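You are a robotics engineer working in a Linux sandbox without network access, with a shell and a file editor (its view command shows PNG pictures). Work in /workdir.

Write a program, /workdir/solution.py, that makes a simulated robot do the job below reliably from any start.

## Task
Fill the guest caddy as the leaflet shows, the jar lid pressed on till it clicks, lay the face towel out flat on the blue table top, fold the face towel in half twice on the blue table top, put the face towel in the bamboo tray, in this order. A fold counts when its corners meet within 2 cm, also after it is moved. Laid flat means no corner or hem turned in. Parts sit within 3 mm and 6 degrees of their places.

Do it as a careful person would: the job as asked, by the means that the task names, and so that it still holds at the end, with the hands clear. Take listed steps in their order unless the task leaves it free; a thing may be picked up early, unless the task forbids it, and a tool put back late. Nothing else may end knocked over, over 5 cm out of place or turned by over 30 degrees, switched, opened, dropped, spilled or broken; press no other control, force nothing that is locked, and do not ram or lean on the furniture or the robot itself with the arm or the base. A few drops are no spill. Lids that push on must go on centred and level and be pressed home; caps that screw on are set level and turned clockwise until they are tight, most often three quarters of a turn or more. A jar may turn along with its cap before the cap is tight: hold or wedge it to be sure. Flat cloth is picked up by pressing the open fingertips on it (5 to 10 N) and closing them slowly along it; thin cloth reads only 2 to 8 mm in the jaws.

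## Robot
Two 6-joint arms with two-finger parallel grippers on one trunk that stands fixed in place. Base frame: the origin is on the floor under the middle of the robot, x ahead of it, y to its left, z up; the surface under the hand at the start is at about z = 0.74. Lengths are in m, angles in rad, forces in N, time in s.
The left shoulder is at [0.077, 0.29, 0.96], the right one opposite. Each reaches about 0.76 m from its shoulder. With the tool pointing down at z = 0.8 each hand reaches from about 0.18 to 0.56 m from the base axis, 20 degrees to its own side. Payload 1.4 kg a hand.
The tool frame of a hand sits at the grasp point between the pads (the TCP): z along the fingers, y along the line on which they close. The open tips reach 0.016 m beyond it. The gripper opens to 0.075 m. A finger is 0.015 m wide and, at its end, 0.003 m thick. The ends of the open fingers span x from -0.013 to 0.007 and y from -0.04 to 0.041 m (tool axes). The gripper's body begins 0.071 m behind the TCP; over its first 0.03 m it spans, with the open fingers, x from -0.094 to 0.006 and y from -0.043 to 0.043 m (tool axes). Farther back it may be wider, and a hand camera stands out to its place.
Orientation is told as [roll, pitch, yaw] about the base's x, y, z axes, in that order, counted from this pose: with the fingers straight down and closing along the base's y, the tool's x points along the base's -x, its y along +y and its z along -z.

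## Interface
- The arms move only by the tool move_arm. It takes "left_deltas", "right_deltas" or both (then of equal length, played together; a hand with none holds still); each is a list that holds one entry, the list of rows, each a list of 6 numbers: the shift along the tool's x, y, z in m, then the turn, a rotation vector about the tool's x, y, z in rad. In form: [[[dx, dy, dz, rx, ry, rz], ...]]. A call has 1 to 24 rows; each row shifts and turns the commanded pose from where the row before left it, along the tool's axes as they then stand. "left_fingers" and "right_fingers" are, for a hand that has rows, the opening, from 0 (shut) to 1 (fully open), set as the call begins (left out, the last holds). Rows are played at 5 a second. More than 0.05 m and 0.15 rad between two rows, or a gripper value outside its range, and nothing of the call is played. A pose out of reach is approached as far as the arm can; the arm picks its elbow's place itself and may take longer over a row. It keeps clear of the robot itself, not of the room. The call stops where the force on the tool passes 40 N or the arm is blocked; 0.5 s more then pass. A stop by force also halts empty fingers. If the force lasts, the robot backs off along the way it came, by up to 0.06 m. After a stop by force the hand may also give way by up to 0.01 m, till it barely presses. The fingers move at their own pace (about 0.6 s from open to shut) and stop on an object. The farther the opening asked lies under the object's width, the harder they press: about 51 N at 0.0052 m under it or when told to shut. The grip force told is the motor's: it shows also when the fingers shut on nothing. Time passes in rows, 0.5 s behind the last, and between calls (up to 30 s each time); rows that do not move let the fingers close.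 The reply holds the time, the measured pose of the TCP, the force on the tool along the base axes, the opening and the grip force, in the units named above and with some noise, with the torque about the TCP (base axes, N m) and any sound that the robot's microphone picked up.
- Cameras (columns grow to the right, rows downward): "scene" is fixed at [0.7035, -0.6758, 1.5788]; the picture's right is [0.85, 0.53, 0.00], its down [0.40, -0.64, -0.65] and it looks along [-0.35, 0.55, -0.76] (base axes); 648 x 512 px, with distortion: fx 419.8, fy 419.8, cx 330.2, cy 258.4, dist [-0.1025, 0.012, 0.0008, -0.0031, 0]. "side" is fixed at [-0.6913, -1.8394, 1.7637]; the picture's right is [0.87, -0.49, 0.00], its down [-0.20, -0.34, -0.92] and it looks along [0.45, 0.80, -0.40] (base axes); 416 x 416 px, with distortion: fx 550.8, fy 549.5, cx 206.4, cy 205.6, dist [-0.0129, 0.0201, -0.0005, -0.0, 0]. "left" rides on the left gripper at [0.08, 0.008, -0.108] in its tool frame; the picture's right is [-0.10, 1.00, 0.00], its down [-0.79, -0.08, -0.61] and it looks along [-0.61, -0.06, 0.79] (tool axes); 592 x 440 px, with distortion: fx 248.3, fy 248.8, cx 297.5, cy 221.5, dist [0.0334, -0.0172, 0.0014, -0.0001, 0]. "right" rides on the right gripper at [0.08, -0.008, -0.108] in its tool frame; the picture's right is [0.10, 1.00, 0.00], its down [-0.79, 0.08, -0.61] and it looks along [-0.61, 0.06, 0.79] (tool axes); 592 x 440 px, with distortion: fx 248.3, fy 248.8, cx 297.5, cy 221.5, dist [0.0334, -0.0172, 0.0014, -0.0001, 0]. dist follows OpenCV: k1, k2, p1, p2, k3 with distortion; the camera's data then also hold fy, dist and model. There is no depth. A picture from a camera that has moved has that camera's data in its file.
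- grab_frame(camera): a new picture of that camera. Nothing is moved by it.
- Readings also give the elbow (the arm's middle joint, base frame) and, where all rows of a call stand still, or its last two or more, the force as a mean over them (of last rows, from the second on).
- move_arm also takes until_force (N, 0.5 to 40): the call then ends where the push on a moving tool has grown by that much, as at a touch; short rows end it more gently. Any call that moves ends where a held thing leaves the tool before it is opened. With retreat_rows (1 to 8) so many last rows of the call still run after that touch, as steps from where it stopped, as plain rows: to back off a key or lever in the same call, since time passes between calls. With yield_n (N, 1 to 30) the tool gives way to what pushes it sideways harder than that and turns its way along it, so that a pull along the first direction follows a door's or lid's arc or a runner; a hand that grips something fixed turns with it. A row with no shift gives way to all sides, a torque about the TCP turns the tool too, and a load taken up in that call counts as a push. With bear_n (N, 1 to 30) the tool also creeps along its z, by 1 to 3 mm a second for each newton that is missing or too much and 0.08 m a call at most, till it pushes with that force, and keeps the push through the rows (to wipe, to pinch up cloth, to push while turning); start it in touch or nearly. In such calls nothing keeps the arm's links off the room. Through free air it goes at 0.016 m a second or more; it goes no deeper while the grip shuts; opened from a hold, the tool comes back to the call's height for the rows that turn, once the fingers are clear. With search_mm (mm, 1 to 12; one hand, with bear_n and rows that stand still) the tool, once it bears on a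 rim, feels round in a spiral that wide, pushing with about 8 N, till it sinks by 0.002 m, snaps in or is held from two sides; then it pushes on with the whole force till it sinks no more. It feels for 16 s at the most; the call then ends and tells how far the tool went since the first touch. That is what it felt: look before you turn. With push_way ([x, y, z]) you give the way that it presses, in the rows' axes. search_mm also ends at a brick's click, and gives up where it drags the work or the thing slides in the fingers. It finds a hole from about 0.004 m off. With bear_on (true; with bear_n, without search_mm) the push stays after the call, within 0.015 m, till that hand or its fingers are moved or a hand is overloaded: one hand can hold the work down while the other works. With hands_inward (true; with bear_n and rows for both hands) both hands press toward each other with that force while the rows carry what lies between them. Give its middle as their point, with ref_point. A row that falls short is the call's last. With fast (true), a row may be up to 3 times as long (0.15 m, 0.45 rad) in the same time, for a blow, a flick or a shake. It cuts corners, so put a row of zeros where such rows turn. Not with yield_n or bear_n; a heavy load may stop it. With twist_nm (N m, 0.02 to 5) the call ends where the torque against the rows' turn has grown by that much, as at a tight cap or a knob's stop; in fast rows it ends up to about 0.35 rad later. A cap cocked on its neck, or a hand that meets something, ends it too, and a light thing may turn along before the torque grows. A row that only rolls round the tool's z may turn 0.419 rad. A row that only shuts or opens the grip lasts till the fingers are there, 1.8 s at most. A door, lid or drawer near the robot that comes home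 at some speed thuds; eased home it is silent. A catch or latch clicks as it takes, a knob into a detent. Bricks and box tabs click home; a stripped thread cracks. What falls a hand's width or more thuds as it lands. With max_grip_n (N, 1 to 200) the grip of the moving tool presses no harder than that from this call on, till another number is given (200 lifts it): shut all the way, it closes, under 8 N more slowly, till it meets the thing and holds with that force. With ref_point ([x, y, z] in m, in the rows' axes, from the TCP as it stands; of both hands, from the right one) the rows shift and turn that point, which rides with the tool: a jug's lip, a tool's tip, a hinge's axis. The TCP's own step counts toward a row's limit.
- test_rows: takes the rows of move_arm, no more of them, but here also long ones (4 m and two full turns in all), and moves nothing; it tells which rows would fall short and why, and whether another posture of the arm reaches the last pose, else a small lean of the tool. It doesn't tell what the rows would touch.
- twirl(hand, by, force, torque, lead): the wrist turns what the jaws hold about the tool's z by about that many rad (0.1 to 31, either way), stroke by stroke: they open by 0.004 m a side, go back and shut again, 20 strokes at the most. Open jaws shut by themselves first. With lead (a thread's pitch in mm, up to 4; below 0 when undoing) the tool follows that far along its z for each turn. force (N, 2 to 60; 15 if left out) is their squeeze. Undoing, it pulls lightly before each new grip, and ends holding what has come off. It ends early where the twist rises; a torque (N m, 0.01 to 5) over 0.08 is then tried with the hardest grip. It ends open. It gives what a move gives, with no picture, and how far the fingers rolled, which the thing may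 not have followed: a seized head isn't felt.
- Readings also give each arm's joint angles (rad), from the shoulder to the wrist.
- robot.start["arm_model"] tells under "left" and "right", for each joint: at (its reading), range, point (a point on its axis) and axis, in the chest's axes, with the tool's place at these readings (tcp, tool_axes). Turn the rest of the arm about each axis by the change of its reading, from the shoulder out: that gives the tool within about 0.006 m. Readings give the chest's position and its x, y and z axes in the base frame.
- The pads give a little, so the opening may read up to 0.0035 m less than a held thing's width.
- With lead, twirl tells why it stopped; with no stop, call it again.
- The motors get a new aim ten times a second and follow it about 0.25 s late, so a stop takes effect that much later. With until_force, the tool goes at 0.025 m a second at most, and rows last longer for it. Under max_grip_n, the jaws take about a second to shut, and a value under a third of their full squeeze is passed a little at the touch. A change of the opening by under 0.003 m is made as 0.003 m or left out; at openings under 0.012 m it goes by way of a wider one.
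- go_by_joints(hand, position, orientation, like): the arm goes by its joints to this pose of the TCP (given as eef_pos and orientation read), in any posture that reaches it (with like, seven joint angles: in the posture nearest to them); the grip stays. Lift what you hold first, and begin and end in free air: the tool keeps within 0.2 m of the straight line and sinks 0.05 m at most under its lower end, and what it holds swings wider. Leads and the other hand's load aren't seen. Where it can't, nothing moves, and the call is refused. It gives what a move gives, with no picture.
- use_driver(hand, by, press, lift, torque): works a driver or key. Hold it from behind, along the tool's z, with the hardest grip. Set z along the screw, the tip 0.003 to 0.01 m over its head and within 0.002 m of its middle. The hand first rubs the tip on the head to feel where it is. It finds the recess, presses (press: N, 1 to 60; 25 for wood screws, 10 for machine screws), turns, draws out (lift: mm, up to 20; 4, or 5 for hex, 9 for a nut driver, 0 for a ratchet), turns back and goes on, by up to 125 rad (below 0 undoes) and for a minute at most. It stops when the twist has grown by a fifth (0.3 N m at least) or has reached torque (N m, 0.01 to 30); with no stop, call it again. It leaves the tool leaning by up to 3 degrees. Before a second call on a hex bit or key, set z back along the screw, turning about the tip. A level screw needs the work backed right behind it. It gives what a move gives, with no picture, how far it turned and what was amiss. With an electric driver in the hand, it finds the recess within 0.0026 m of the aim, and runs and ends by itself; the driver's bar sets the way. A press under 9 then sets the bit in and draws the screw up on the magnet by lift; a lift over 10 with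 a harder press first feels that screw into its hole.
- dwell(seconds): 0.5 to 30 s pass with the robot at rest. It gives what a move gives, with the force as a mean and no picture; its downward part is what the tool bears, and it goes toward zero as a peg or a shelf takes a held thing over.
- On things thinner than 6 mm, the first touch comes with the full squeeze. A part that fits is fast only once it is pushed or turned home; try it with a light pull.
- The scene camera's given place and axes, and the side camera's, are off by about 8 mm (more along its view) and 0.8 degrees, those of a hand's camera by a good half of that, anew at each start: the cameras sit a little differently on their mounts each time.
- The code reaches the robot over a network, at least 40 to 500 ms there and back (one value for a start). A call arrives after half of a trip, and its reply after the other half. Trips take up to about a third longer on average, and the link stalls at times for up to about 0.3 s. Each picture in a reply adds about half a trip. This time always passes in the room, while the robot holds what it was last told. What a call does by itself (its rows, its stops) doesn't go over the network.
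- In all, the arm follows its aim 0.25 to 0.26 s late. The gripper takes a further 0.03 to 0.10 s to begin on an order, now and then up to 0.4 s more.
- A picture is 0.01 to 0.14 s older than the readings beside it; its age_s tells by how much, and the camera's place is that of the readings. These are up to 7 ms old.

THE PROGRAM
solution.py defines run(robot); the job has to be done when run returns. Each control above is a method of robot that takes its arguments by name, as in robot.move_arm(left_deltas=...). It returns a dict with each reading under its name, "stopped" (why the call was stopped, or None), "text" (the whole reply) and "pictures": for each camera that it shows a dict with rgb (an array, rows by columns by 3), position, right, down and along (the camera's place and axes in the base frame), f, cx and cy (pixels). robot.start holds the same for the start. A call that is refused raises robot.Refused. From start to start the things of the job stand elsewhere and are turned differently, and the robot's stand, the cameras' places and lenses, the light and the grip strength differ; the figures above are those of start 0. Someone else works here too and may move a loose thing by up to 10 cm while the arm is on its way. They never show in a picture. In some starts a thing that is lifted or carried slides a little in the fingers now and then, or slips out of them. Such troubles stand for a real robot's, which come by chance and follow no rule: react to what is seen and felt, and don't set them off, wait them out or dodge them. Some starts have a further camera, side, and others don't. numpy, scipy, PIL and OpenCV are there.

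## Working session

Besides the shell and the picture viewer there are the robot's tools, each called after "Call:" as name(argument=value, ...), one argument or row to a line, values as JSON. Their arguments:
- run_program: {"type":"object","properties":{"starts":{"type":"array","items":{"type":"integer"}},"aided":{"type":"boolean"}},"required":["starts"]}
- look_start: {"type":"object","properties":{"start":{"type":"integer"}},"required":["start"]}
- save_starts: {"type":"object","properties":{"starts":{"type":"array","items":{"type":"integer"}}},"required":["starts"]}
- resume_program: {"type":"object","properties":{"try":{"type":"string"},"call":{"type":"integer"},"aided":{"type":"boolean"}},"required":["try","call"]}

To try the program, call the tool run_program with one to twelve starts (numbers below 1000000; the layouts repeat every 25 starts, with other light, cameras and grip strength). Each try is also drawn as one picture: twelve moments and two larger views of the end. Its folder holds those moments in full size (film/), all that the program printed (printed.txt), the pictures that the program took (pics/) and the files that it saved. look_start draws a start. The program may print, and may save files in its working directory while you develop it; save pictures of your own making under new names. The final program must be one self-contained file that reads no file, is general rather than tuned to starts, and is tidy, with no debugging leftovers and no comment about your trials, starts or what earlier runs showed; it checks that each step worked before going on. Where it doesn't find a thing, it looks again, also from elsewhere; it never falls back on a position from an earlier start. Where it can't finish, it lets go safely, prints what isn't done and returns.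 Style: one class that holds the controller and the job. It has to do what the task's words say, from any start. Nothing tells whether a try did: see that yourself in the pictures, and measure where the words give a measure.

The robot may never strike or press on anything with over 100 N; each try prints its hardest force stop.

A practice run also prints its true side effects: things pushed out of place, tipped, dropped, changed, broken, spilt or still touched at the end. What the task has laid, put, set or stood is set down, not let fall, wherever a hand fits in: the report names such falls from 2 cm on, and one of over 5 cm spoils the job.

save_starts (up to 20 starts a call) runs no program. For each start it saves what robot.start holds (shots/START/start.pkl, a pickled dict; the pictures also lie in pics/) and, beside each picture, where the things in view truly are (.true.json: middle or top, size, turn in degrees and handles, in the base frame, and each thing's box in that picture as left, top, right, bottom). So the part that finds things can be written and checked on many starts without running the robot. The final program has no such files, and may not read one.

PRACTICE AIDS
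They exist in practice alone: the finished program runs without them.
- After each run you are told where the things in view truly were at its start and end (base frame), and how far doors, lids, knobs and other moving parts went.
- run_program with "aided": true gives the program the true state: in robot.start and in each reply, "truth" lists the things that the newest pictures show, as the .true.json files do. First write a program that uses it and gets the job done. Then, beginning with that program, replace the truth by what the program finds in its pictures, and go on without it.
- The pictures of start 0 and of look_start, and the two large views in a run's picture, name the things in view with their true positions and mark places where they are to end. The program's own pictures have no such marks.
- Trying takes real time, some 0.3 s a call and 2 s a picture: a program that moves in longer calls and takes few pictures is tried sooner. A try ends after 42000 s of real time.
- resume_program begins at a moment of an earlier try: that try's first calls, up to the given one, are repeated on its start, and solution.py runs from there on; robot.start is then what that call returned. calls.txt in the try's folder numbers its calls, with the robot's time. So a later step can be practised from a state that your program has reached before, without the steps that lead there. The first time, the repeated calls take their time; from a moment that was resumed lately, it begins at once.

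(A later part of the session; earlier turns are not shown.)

```bash
cd /workdir; ls; wc -l src/*.py; cat src/70_towel.py
```

```text
__pycache__
dev
pics
runs
shots
solution.py
src
start0
view
   28 src/00_head.py
  125 src/10_geom.py
   78 src/20_shapes.py
  287 src/30_vision.py
  198 src/35_cloth.py
  122 src/37_body.py
  201 src/50_core.py
  109 src/55_move.py
  114 src/57_plan.py
   75 src/60_find.py
  132 src/65_parts.py
  428 src/70_towel.py
 1897 total

    # ------------------------------------------------------------------------ handling cloth

    def see_towel(self, points, z=CLOTH):
        """The towel's whole outline, from as many places as that takes; it is expected at points."""
        views, cloth = [], None
        for hand in ("right", "left") * 3:
            wider = points + 0.02 * unit(points - points.mean(0))
            self.park(OTHER[hand])
            self.travel({hand: self.vantage(hand, np.insert(wider, 2, TABLE, 1))}, OPENING)
            views.append(self.look(hand))
            cloth = cloth_outline(views, z)
            if cloth is None:
                points = self.towel_place() + [0.03, 0.15 * (len(views) % 3 - 1)]
            elif cloth.seen.mean() < 0.985:
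                points = cloth.points[~cloth.seen][::5]
            elif len(views) < 2 and all(neat_corners(cloth, n) is None for n in range(3)):
                points = cloth.points[::20]
            else:
                break
        if cloth is None:
            raise Trouble("cannot find the towel")
        low, high = cloth.points.min(0), cloth.points.max(0)
        self.heap = solid(at((low + high) / 2, TABLE), np.eye(3), (*(high - low) / 2, 0.04))
        return cloth

    def towel_place(self):
        """Corners of the freest square for the flat towel: near left, near right, far right and
        far left."""
        solids, best = self.solids(), (-np.inf, None)
        columns = [Record(**{**vars(box), "half": box.half + 0.1 * UP}) for box in solids]
        square = TOWEL / 2 * np.array([[-1, 1], [-1, -1], [1, -1], [1, 1]])
        sheet = block(square[1:3, 0] + [0.0, DRAG / 2], square[2:, 1], (0.0, 0.0), 0.02)
        shoulders = np.array([self.arms[hand].points[0, :2] for hand in HANDS + HANDS[::-1]])
        front = max(self.table_front + 0.01, STAND.half[0] + 0.03)
        wanted = [0.025 if box is self.leaflet else 0.02 + 1.3 * box.half[2] for box in solids]
        for x, y, yaw in product(front + np.arange(0.15, 0.21, 0.005), np.arange(-0.3, 0.15, 0.007),
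                                 (0.0, -0.1, 0.1, -0.2)):
            corners = square @ yawed(yaw)[:2, :2].T + [x, y]
            far = norm(corners - shoulders).max()
            value = min(corners[:, 0].min() - front, 0.022) - 0.4 * max(far - 0.62, 0.0) \
                - 0.01 * far - 0.04 * abs(yaw)
            if value > best[0]:
                room = gaps(sheet @ yawed(yaw).T + [x, y, CLOTH], columns)
                value -= (0.4 * np.maximum(wanted - room, 0) + 2 * np.maximum(0.008 - room, 0)).sum()
                best = max(best, (value, corners), key=lambda option: option[0])
        return best[1]

    def tip(self, hand):
        p, axes = self.pose(hand)
        return p + axes @ TIP

    def attitude(self, hand):
        """Yaw, pitch and roll of a hand."""
        p, axes = self.pose(hand)
        yaw, roll, back = Rotation.from_matrix(axes @ DOWN).as_euler("ZXY")
        return np.array([self.facing(hand, p, yaw), -back, roll])

    def facing(self, hand, p, yaw):
        """The same yaw, counted within half a turn of the arm's bearing."""
        return self.bearing(hand, p) + wrap(yaw - self.bearing(hand, p))

    def spot(self, hand, corners, tip, yaw, roll=0.0, opening=PINCH, pitches=PITCHES, but=()):
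        """The fingers' ends at a place by some corners, the hand as upright as can be; or None."""
        yaw = self.facing(hand, tip, yaw)
        for pitch in sorted(pitches, key=abs):
            if self.room(hand, tip_at(tip, tool_axes(yaw, pitch, roll)), opening, 0.04,
                         self.solids(*but)) > 0.006:
                return Record(corners=[Record(**vars(corner)) for corner in corners], tip=tip,
                              attitude=np.array([yaw, pitch, roll]),
                              cost=abs(pitch) + 0.1 * abs(yaw - self.bearing(hand, tip)))
        return None

    def aloft(self, hand, tips, attitudes):
        """Poses with the fingers' ends at the tips, leaning where the arm needs it."""
        def pose(i, lean):
            across = turned_left(unit(tips[i][:2] - self.arms[hand].points[0, :2]))
            return tip_at(tips[i], rot(-lean * at(across, 0.0)) @ tool_axes(*attitudes[i]))

        def least_lean(i):
            leans = sorted(np.arange(-0.6, 1.5, 0.1), key=abs)
            for solids in (self.solids("tray"), []):
                for lean in leans:
                    if self.room(hand, pose(i, lean), 0.01, 0.0, solids) > 0.005:
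                        return lean
            return 0.0

        leans = np.array([least_lean(i) for i in range(len(tips))])
        slope = 0.1 * np.abs(np.arange(len(tips))[:, None] - np.arange(len(tips)))
        leans = np.maximum((leans - slope).max(1), 0.0) + np.minimum((leans + slope).min(1), 0.0)
        return [pose(i, lean) for i, lean in enumerate(leans)]

    def carry(self, lines, attitudes, step, **options):
        """Takes the fingers' ends along lines of as many points, in step with each other, while
        each hand turns evenly to an attitude."""
        lines = {hand: np.array([self.tip(hand), *line]) for hand, line in lines.items()}
        turns = {hand: (self.attitude(hand), attitudes[hand]) for hand in lines}
        run = np.cumsum([0.0, *np.max([norm(np.diff(line, axis=0)) for line in lines.values()], 0)])
        count = max(run[-1] / step, *(norm(last - first) / 0.12 for first, last in turns.values()))
        shares = np.linspace(0.0, 1.0, int(count) + 2)[1:]
        stop = self.move({hand: self.aloft(
            hand, np.column_stack([np.interp(shares * run[-1], run, values) for values in line.T]),
            turns[hand][0] + np.outer(shares, turns[hand][1] - turns[hand][0]))
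            for hand, line in lines.items()}, step=0.07, **options)
        if stop:
            raise Trouble(stop)

    def sight(self, spots, finder, opening=PINCH):
        """Looks at the spots' corners from just above, and moves the spots along with them."""
        for _ in range(2):
            self.travel({hand: self.aloft(
                hand, [at(np.mean([c.xy + INSET * c.inward for c in spot.corners], 0), CLOTH + 0.055)],
                [spot.attitude * [1, 1, 0]])[0] for hand, spot in spots.items()}, opening)
            moved = 0.0
            for hand, spot in spots.items():
                view = self.look(hand)
                for corner in spot.corners:
                    shift = finder(view, corner) - corner.xy
                    corner.xy, moved = corner.xy + shift, max(moved, norm(shift))
                    spot.tip = spot.tip + at(shift / len(spot.corners), 0.0)
            if moved < 0.015:
                break

    def press_on(self, poses, opening, force, over):
        """Sets open fingers down at poses, from a well found place so high over them."""
        self.move({hand: [raised(pose, 0.04), raised(pose, over)] for hand, pose in poses.items()},
                  step=0.02, fingers=dict.fromkeys(poses, opening))
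        for hand, pose in poses.items():
            self.settle(hand, raised(pose, over), 0.0015, 2)
        stop = self.move({hand: [pose] for hand, pose in poses.items()}, step=0.008, press=force,
                         rest=1)
        if stop:
            raise Trouble(stop)

    def holds_cloth(self, hand):
        return 0.0017 < self.reading[hand + "_opening"] < 0.02

    def pinch(self, spots, finder=near_corner):
        """Presses the open fingers on the cloth and shuts them; after a miss, farther in."""
        for _ in range(3):
            self.sight(spots, finder)
            poses = {hand: pose_of(spot) for hand, spot in spots.items()}
            self.press_on(poses, PINCH, 6.0, 0.03)
            self.grip(dict.fromkeys(spots, 0.0), max_grip_n=50.0)
            self.move({hand: [raised(pose, 0.015)] for hand, pose in poses.items()}, step=0.01)
            spots = {hand: spot for hand, spot in spots.items() if not self.holds_cloth(hand)}
            if not spots:
                return
            self.withdraw(spots)
            for spot in spots.values():
                spot.tip = spot.tip + at(0.005 * np.mean([c.inward for c in spot.corners], 0), 0.0)
        raise Trouble("missed the towel")

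    def scoop(self, corner, inward, far, layers, opening, roll, last_roll, depth):
        """The right hand takes all layers at an edge, so far from its corner: the hand leans, and
        its lower finger slides along the table and under the edge as the fingers shut."""
        hand, thickness = "right", LAYER * layers
        along = unit(corner.inward - (corner.inward @ inward) * inward)
        spot = self.spot(hand, [corner], at(corner.xy + far * along, TABLE),
                         heading(inward) - np.pi / 2, roll, opening, but=["tray"])
        if spot is None:
            raise Trouble("no way to take the towel's edge")
        self.park("left")
        self.sight({hand: spot}, partial(square_corner, z=TABLE + thickness / 2 + 0.002), OPENING)
        p, axes = pose_of(spot)
        self.press_on({hand: (p + at(-0.007 * inward, 0.0) + opening / 2 * axes[:, 1], axes)},
                      opening, 7.0, thickness + 0.004)
        spot.attitude[2] = last_roll
        axes = tool_axes(*spot.attitude)
        shut = spot.tip + at(depth * inward, 0.8 * thickness - 0.002) + 0.002 * axes[:, 1]
        q = reach(self.true_arm(hand), *tip_at(shut, axes))[0]
        way = q + self.give(hand, q, -7.0 * UP) - self.aims[hand]
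        stop = self.play({hand: self.aims[hand] + np.outer(np.linspace(0.2, 1.0, 5), way)},
                         {hand: 0.0}, max_grip_n=50.0)
        if stop or not self.holds_cloth(hand):
            raise Trouble(stop or "missed the towel's edge")
        spot.far = (self.tip(hand)[:2] - spot.corners[0].xy) @ along
        return spot

    def let_slip(self, outwards, opening=0.03):
        """Opens the fingers a little and draws them off the cloth, so far outwards and then up."""
        self.grip(dict.fromkeys(outwards, opening), rows=2)
        self.carry({hand: [self.tip(hand) + at(share * way, rise)
                           for share, rise in ((0.45, 0.003), (1.0, 0.015), (1.3, 0.06))]
                    for hand, way in outwards.items()},
                   {hand: self.attitude(hand) for hand in outwards}, 0.009)

    def withdraw(self, hands):
        """Opens the fingers and lifts the hands clear of the cloth."""
        self.grip(dict.fromkeys(hands, PINCH), rows=2)
        self.move({hand: [self.lifted(hand, self.pose(hand), 0.84)] for hand in hands}, step=0.02)

    def put_cloth_down(self, square):
        """Draws out over the square what still hangs from the hands, and lets go of it."""
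        hanging = [hand for hand in HANDS if self.holds_cloth(hand) and self.tip(hand)[2] > TABLE + 0.04]
        lines, ahead = {}, unit(square[3] - square[0])
        for hand, corner in zip(HANDS, corners_of(square)):
            xy, height = corner.xy + 0.06 * corner.inward, min(self.tip(hand)[2] - TABLE, 0.24)
            lines[hand] = [at(xy + height * ahead, self.tip(hand)[2]), at(xy, TABLE + 0.02)]
        with suppress(Trouble):
            if hanging:
                self.carry({hand: lines[hand] for hand in hanging},
                           {hand: self.attitude(hand) * [1, 0, 0] for hand in hanging}, 0.02)
        with suppress(Trouble):
            self.withdraw(HANDS)

    # ------------------------------------------------------------------------ spreading the towel

    def take_spot(self, hand, corner, twist, inset=INSET, but=()):
        tip = at(corner.xy + (inset + 0.005 * np.cos(2 * twist)) * corner.inward, CLOTH)
        return self.spot(hand, [corner], tip, heading(corner.inward) + SIDE[hand] * twist, but=but)

    def put_spot(self, hand, corner, twist):
        """Where a hand that took a corner with this twist has it just above its place."""
        yaw = heading(corner.inward) + SIDE[hand] * twist
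        shutting = yawed(yaw)[:2, 1]
        across = 1.4 * (shutting @ corner.inward) * shutting
        tip = at(corner.xy + (INSET + 0.003) * corner.inward + BITE * across, TABLE + 0.015)
        spot = self.spot(hand, [corner], tip, yaw, opening=0.025)
        return spot and Record(**vars(spot), outward=-0.018 * across)

    def pair(self, options):
        """The cheapest of each hand's options that keep the arms apart on their way; or None."""
        shares = np.linspace(0.0, 1.0, 4)
        for plan in sorted((dict(zip(options, choice)) for choice in product(*options.values())),
                           key=plan_cost):
            takes, puts = ([getattr(plan[hand], end) for hand in HANDS] for end in ("take", "put"))
            lines = swung([spot.tip for spot in takes], [spot.tip for spot in puts], shares)
            if all(self.apart({hand: tip_at(at(line[i], CLOTH), tool_axes(
                    *take.attitude + share * (put.attitude - take.attitude)))
                    for hand, line, take, put in zip(HANDS, lines, takes, puts)}, PINCH) > 0.012
                   for i, share in enumerate(shares)):
                return plan
        return None

    def plan_lay(self, hem, square):
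        """How the hands take a hem and lay it along the near side of the square; or None."""
        plans = []
        for flip in (1, -1):
            options = {hand: [] for hand in HANDS}
            for hand, end, goal in zip(HANDS, hem.ends[::flip], corners_of(square)):
                for twist, cost in TWISTS.items():
                    take = self.take_spot(hand, end, twist)
                    put = take and self.put_spot(hand, goal, twist)
                    if put:
                        options[hand].append(Record(
                            take=take, put=put, cost=cost + take.cost + put.cost + 0.3 * (flip < 0)))
            plans.append(self.pair(options))
        return min(filter(None, plans), key=plan_cost, default=None)

    def best_lay(self, cloth, square):
        """The plan for the surest hem, and of these the one that needs the least turn; or None."""
        best = (5.0, None)
        for hem in hems(cloth)[:8]:
            turn = wrap(heading(hem.ends[1].xy - hem.ends[0].xy) - heading(square[1] - square[0]))
            doubt = hem.doubt + 0.5 * abs(turn)
            plan = doubt < best[0] - 0.3 and self.plan_lay(hem, square)
            if plan and doubt + 0.4 * plan_cost(plan) < best[0]:
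                best = doubt + 0.4 * plan_cost(plan), plan
        return best[1]

    def lay(self, plan, square):
        """Lifts the towel by a hem till it hangs, and draws it out on the table towards the robot."""
        takes, puts = ({hand: getattr(plan[hand], end) for hand in HANDS} for end in ("take", "put"))
        ahead = unit(square[3] - square[0])
        lengths = {hand: (square[3] - puts[hand].tip[:2]) @ ahead for hand in HANDS}

        def over(hand, far, height):
            return at(puts[hand].tip[:2] + far * ahead, TABLE + height)

        self.pinch(takes)
        lines = swung([self.tip(hand) for hand in HANDS], [over(hand, 0.12, 0.0) for hand in HANDS],
                      (0.0, 0.3, 0.65, 1.0))
        tops = {hand: np.array([(self.bearing(hand, over(hand, 0.3, 0.0)) + 2 * put.attitude[0]) / 3,
                                0.0, 0.0]) for hand, put in puts.items()}
        self.carry({hand: [*map(at, line, TABLE + np.array([0.06, 0.11, 0.15, 0.19])),
                           over(hand, 0.2, 0.33), over(hand, lengths[hand] + DRAG, 0.32)]
                    for hand, line in zip(HANDS, lines)}, tops, 0.025, rest=3)
        self.carry({hand: [over(hand, *station) for station in (
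            (length + DRAG, length + 0.03), (length + DRAG, length - 0.005),
            (length - 0.025, length - 0.04), (0.05, 0.04), (0.02, 0.02), (0.0, 0.015))]
            for hand, length in lengths.items()}, {hand: puts[hand].attitude for hand in HANDS}, 0.02)
        self.let_slip({hand: put.outward for hand, put in puts.items()})

    def shake_out(self, cloth, square, skip):
        """Lifts the towel by one corner and draws it across the square, which brings others to
        light; skip passes over so many of the likeliest corners."""
        corners = sorted(cloth_corners(cloth), key=lambda corner: corner.doubt)
        corners += [Record(xy=xy, inward=unit(cloth.middle - xy)) for xy in cloth.points[::120]]
        for corner in np.roll(corners, -skip):
            hands = sorted(HANDS, key=lambda hand: norm(self.arms[hand].points[0, :2] - corner.xy))
            for hand, twist in product(hands, TWISTS):
                take = self.take_spot(hand, corner, twist, INSET + 0.008, ["tray"])
                if take:
                    self.park(OTHER[hand])
                    self.pinch({hand: take})
                    xy = self.tip(hand)[:2]
                    self.carry({hand: [at(xy + share * (cloth.middle - xy), TABLE + height)
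                                       for share, height in ((0.3, 0.15), (0.7, 0.36))]},
                               {hand: np.array([self.bearing(hand, square.mean(0)), 0.0, 0.0])}, 0.025)
                    return self.put_cloth_down(square)
        raise Trouble("no way to take the towel")

    # ------------------------------------------------------------------------ folding the towel

    def fold_once(self, flat, square, bias=0.0045):
        """Both hands lift the towel by the middles of its sides and lay it down doubled, its
        crease towards the robot.  Gives the corners where it is to be expected."""
        corners, spots = corners_of(flat), {}
        away = unit(flat[2:].sum(0) - flat[:2].sum(0))
        for hand, ends in zip(HANDS, ([0, 3], [1, 2])):
            inward = -SIDE[hand] * turned_left(away)
            tip = at(flat[ends].mean(0) + 0.025 * inward + bias * away, CLOTH)
            spots[hand] = self.spot(hand, [corners[i] for i in ends], tip, heading(inward),
                                    pitches=(0.3, 0.45, 0.6, 0.7, -0.8))
        if not all(spots.values()):
            raise Trouble("no way to take the towel's sides")
        self.pinch(spots, square_corner)
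        ahead, span = unit(square[3] - square[0]), norm(self.tip("left") - self.tip("right"))
        left = turned_left(ahead)
        crease = square[:2].mean(0) + max(STAND.half[0] + 0.155 - square[:2, 0].min(), 0.0) * ahead

        def along(*stations):
            return {hand: [at(crease + SIDE[hand] * span / 2 * left + far * ahead, TABLE + height)
                           for far, height in stations] for hand in HANDS}

        def leaning(roll):
            return {hand: np.array([heading(ahead) - SIDE[hand] * np.pi / 2, spot.attitude[1],
                                    SIDE[hand] * roll]) for hand, spot in spots.items()}

        lines = swung([self.tip(hand) for hand in HANDS],
                      [line[0] for line in along((0.17, 0.0)).values()], (0.0, 0.0, 0.3, 0.65, 1.0))
        self.carry({hand: [*map(at, line, TABLE + np.array([0.06, 0.15, 0.165, 0.165, 0.165]))]
                    for hand, line in zip(HANDS, lines)}, leaning(0.0), 0.015, rest=3)
        self.carry(along((0.16, 0.14), (0.115, 0.1)), leaning(0.42), 0.012)
        self.carry(along((0.055, 0.045), (0.025, 0.028), (0.005, 0.018)), leaning(0.7), 0.012)
        self.let_slip({hand: -0.025 * ahead + SIDE[hand] * 0.012 * left for hand in HANDS})
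        return crease + TOWEL / 2 * np.array([left, -left, ahead - left, ahead + left])

    def fold_again(self, half, square, grip=(0.048, 0.25, 0.25, 0.024), lean=0.0, put_roll=0.5, inside=0.026):
        """The right hand lifts the doubled towel by its right end, lays the other end where that
        was, and goes to the left and back till the ends meet."""
        hand, left = "right", unit(half[[0, 3]].sum(0) - half[1:3].sum(0))
        ahead = -turned_left(left)
        corner = Record(xy=half[2], inward=unit(left - ahead))
        spot = self.scoop(corner, left, norm(half[2] - half[1]) / 2 - 0.005, 2, *grip)
        corner = spot.corners[0]

        def lead(stations, roll, step, **options):
            start = corner.xy - spot.far * ahead
            self.carry({hand: [at(start + far * left, TABLE + height) for far, height in stations]},
                       {hand: np.array([*spot.attitude[:2], roll])}, step, **options)

        lead([(0.03, 0.06), (0.1, 0.2), (0.13, 0.315)], 0.0, 0.02)
        corner.xy = corner.xy + 0.045 * left
        lead([(0.0, 0.315)], -lean, 0.02, rest=3)
        lead([(0.0, 0.28), (0.065, 0.245), (0.205, 0.125)], -lean, 0.012)
        if lean:
            lead([(0.195, 0.125)], 0.0, 0.012)
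        corner.xy = square_corner(self.look(hand), corner)
        angles = np.linspace(1.45, 0.4, 7)
        lead([*zip(0.143 - 0.135 * np.cos(angles), 0.012 + 0.122 * np.sin(angles))], put_roll, 0.012)
        lead([(inside, 0.035), (inside, 0.02)], put_roll, 0.008)
        self.let_slip({hand: -0.028 * left}, 0.024)
        return corner.xy + TOWEL / 2 * np.array([left - ahead, -ahead, 0 * ahead, left])

    def put_in_tray(self, quarter, square, far=0.055, put_roll=0.5):
        """Lifts the folded towel by its open side and draws it out in the tray."""
        hand, left = "right", unit(quarter[[0, 3]].sum(0) - quarter[1:3].sum(0))
        corner = Record(xy=quarter[2], inward=unit(left + turned_left(left)))
        self.travel({hand: self.lifted(hand, (self.things["tray"].p + [-0.07, 0.0, 0.22],
                                              tool_axes(0.0, 0.1)), 0.0)}, OPENING)
        if "tray" not in self.look(hand).landmarks:
            del self.things["tray"]
            self.find(["tray"], [hand])
        spot = self.scoop(corner, left, far, 4, 0.052, 0.45, 0.45, 0.026)
        tip, tray = self.tip(hand), self.things["tray"]
        self.carry({hand: [tip + at(far * left, height) for far, height in
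                           ((0.02, 0.06), (0.07, 0.14), (0.09, 0.18))]},
                   {hand: spot.attitude * [1, 1, 0.5]}, 0.015)
        ahead = yawed(wrap(heading(tray.axes[:, 0]), np.pi / 2))[:2, 0]
        start = tray.p[:2] - (norm(quarter[2] - quarter[1]) / 2 - spot.far) * turned_left(ahead)

        def lead(stations, roll, step, **options):
            self.carry({hand: [at(start + far * ahead, TABLE + height) for far, height in stations]},
                       {hand: np.array([heading(ahead) - np.pi / 2, 0.0, roll])}, step, **options)

        lead([(0.085, 0.19)], 0.3, 0.02, rest=3)
        lead([(0.085, 0.16), (0.055, 0.115), (-0.005, 0.06), (-0.035, 0.035), (-0.052, 0.027)],
             put_roll, 0.012)
        self.let_slip({hand: -0.024 * ahead})
        return tray.p[:2] + ring(0.1, 0.1, 0.0, 0.0, 4)[:, :2]

    def in_tray(self, cloth):
        tray = self.things["tray"]
        return np.abs((cloth.points - tray.p[:2]) @ tray.axes[:2, :2]).max() < 0.108

    def do_towel(self):
        """Goes on from the farthest state that the towel shows, of those that it was brought to."""
        steps = (self.fold_once, self.fold_again, self.put_in_tray)
        square = self.towel_place()
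        points, brought, spoilt, areas = square + [0.04, 0.0], 0, 0, []
        for _ in range(30):
            try:
                cloth = self.see_towel(points, CLOTH + (0.0, 0.003, 0.008, 0.012)[brought])
                points, slack = cloth.points[::20], 0.004 * spoilt
                if brought == 3 and self.in_tray(cloth):
                    if spoilt > 3 or neat_corners(cloth, 2, slack + 0.008) is not None:
                        return
                for folds in range(min(brought, 2), -1, -1):
                    corners = neat_corners(cloth, folds, slack * bool(folds))
                    if corners is not None and not self.in_tray(cloth):
                        brought, areas = folds + 1, []
                        points = steps[folds](corners, square)
                        break
                else:
                    spoilt, brought, square = spoilt + bool(brought), 0, self.towel_place()
                    areas.append(cloth.area)
                    stuck = len(areas) % 3 == 0 and areas[-1] < min(areas[-2] + 0.004, 0.07)
                    plan, points = not stuck and self.best_lay(cloth, square), square
                    if plan:
                        self.lay(plan, square)
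                    else:
                        self.shake_out(cloth, square, len(areas) // 3)
            except Trouble as trouble:
                print("Towel:", trouble)
                self.put_cloth_down(square)
        raise Trouble("the towel is not folded and in the tray")
```

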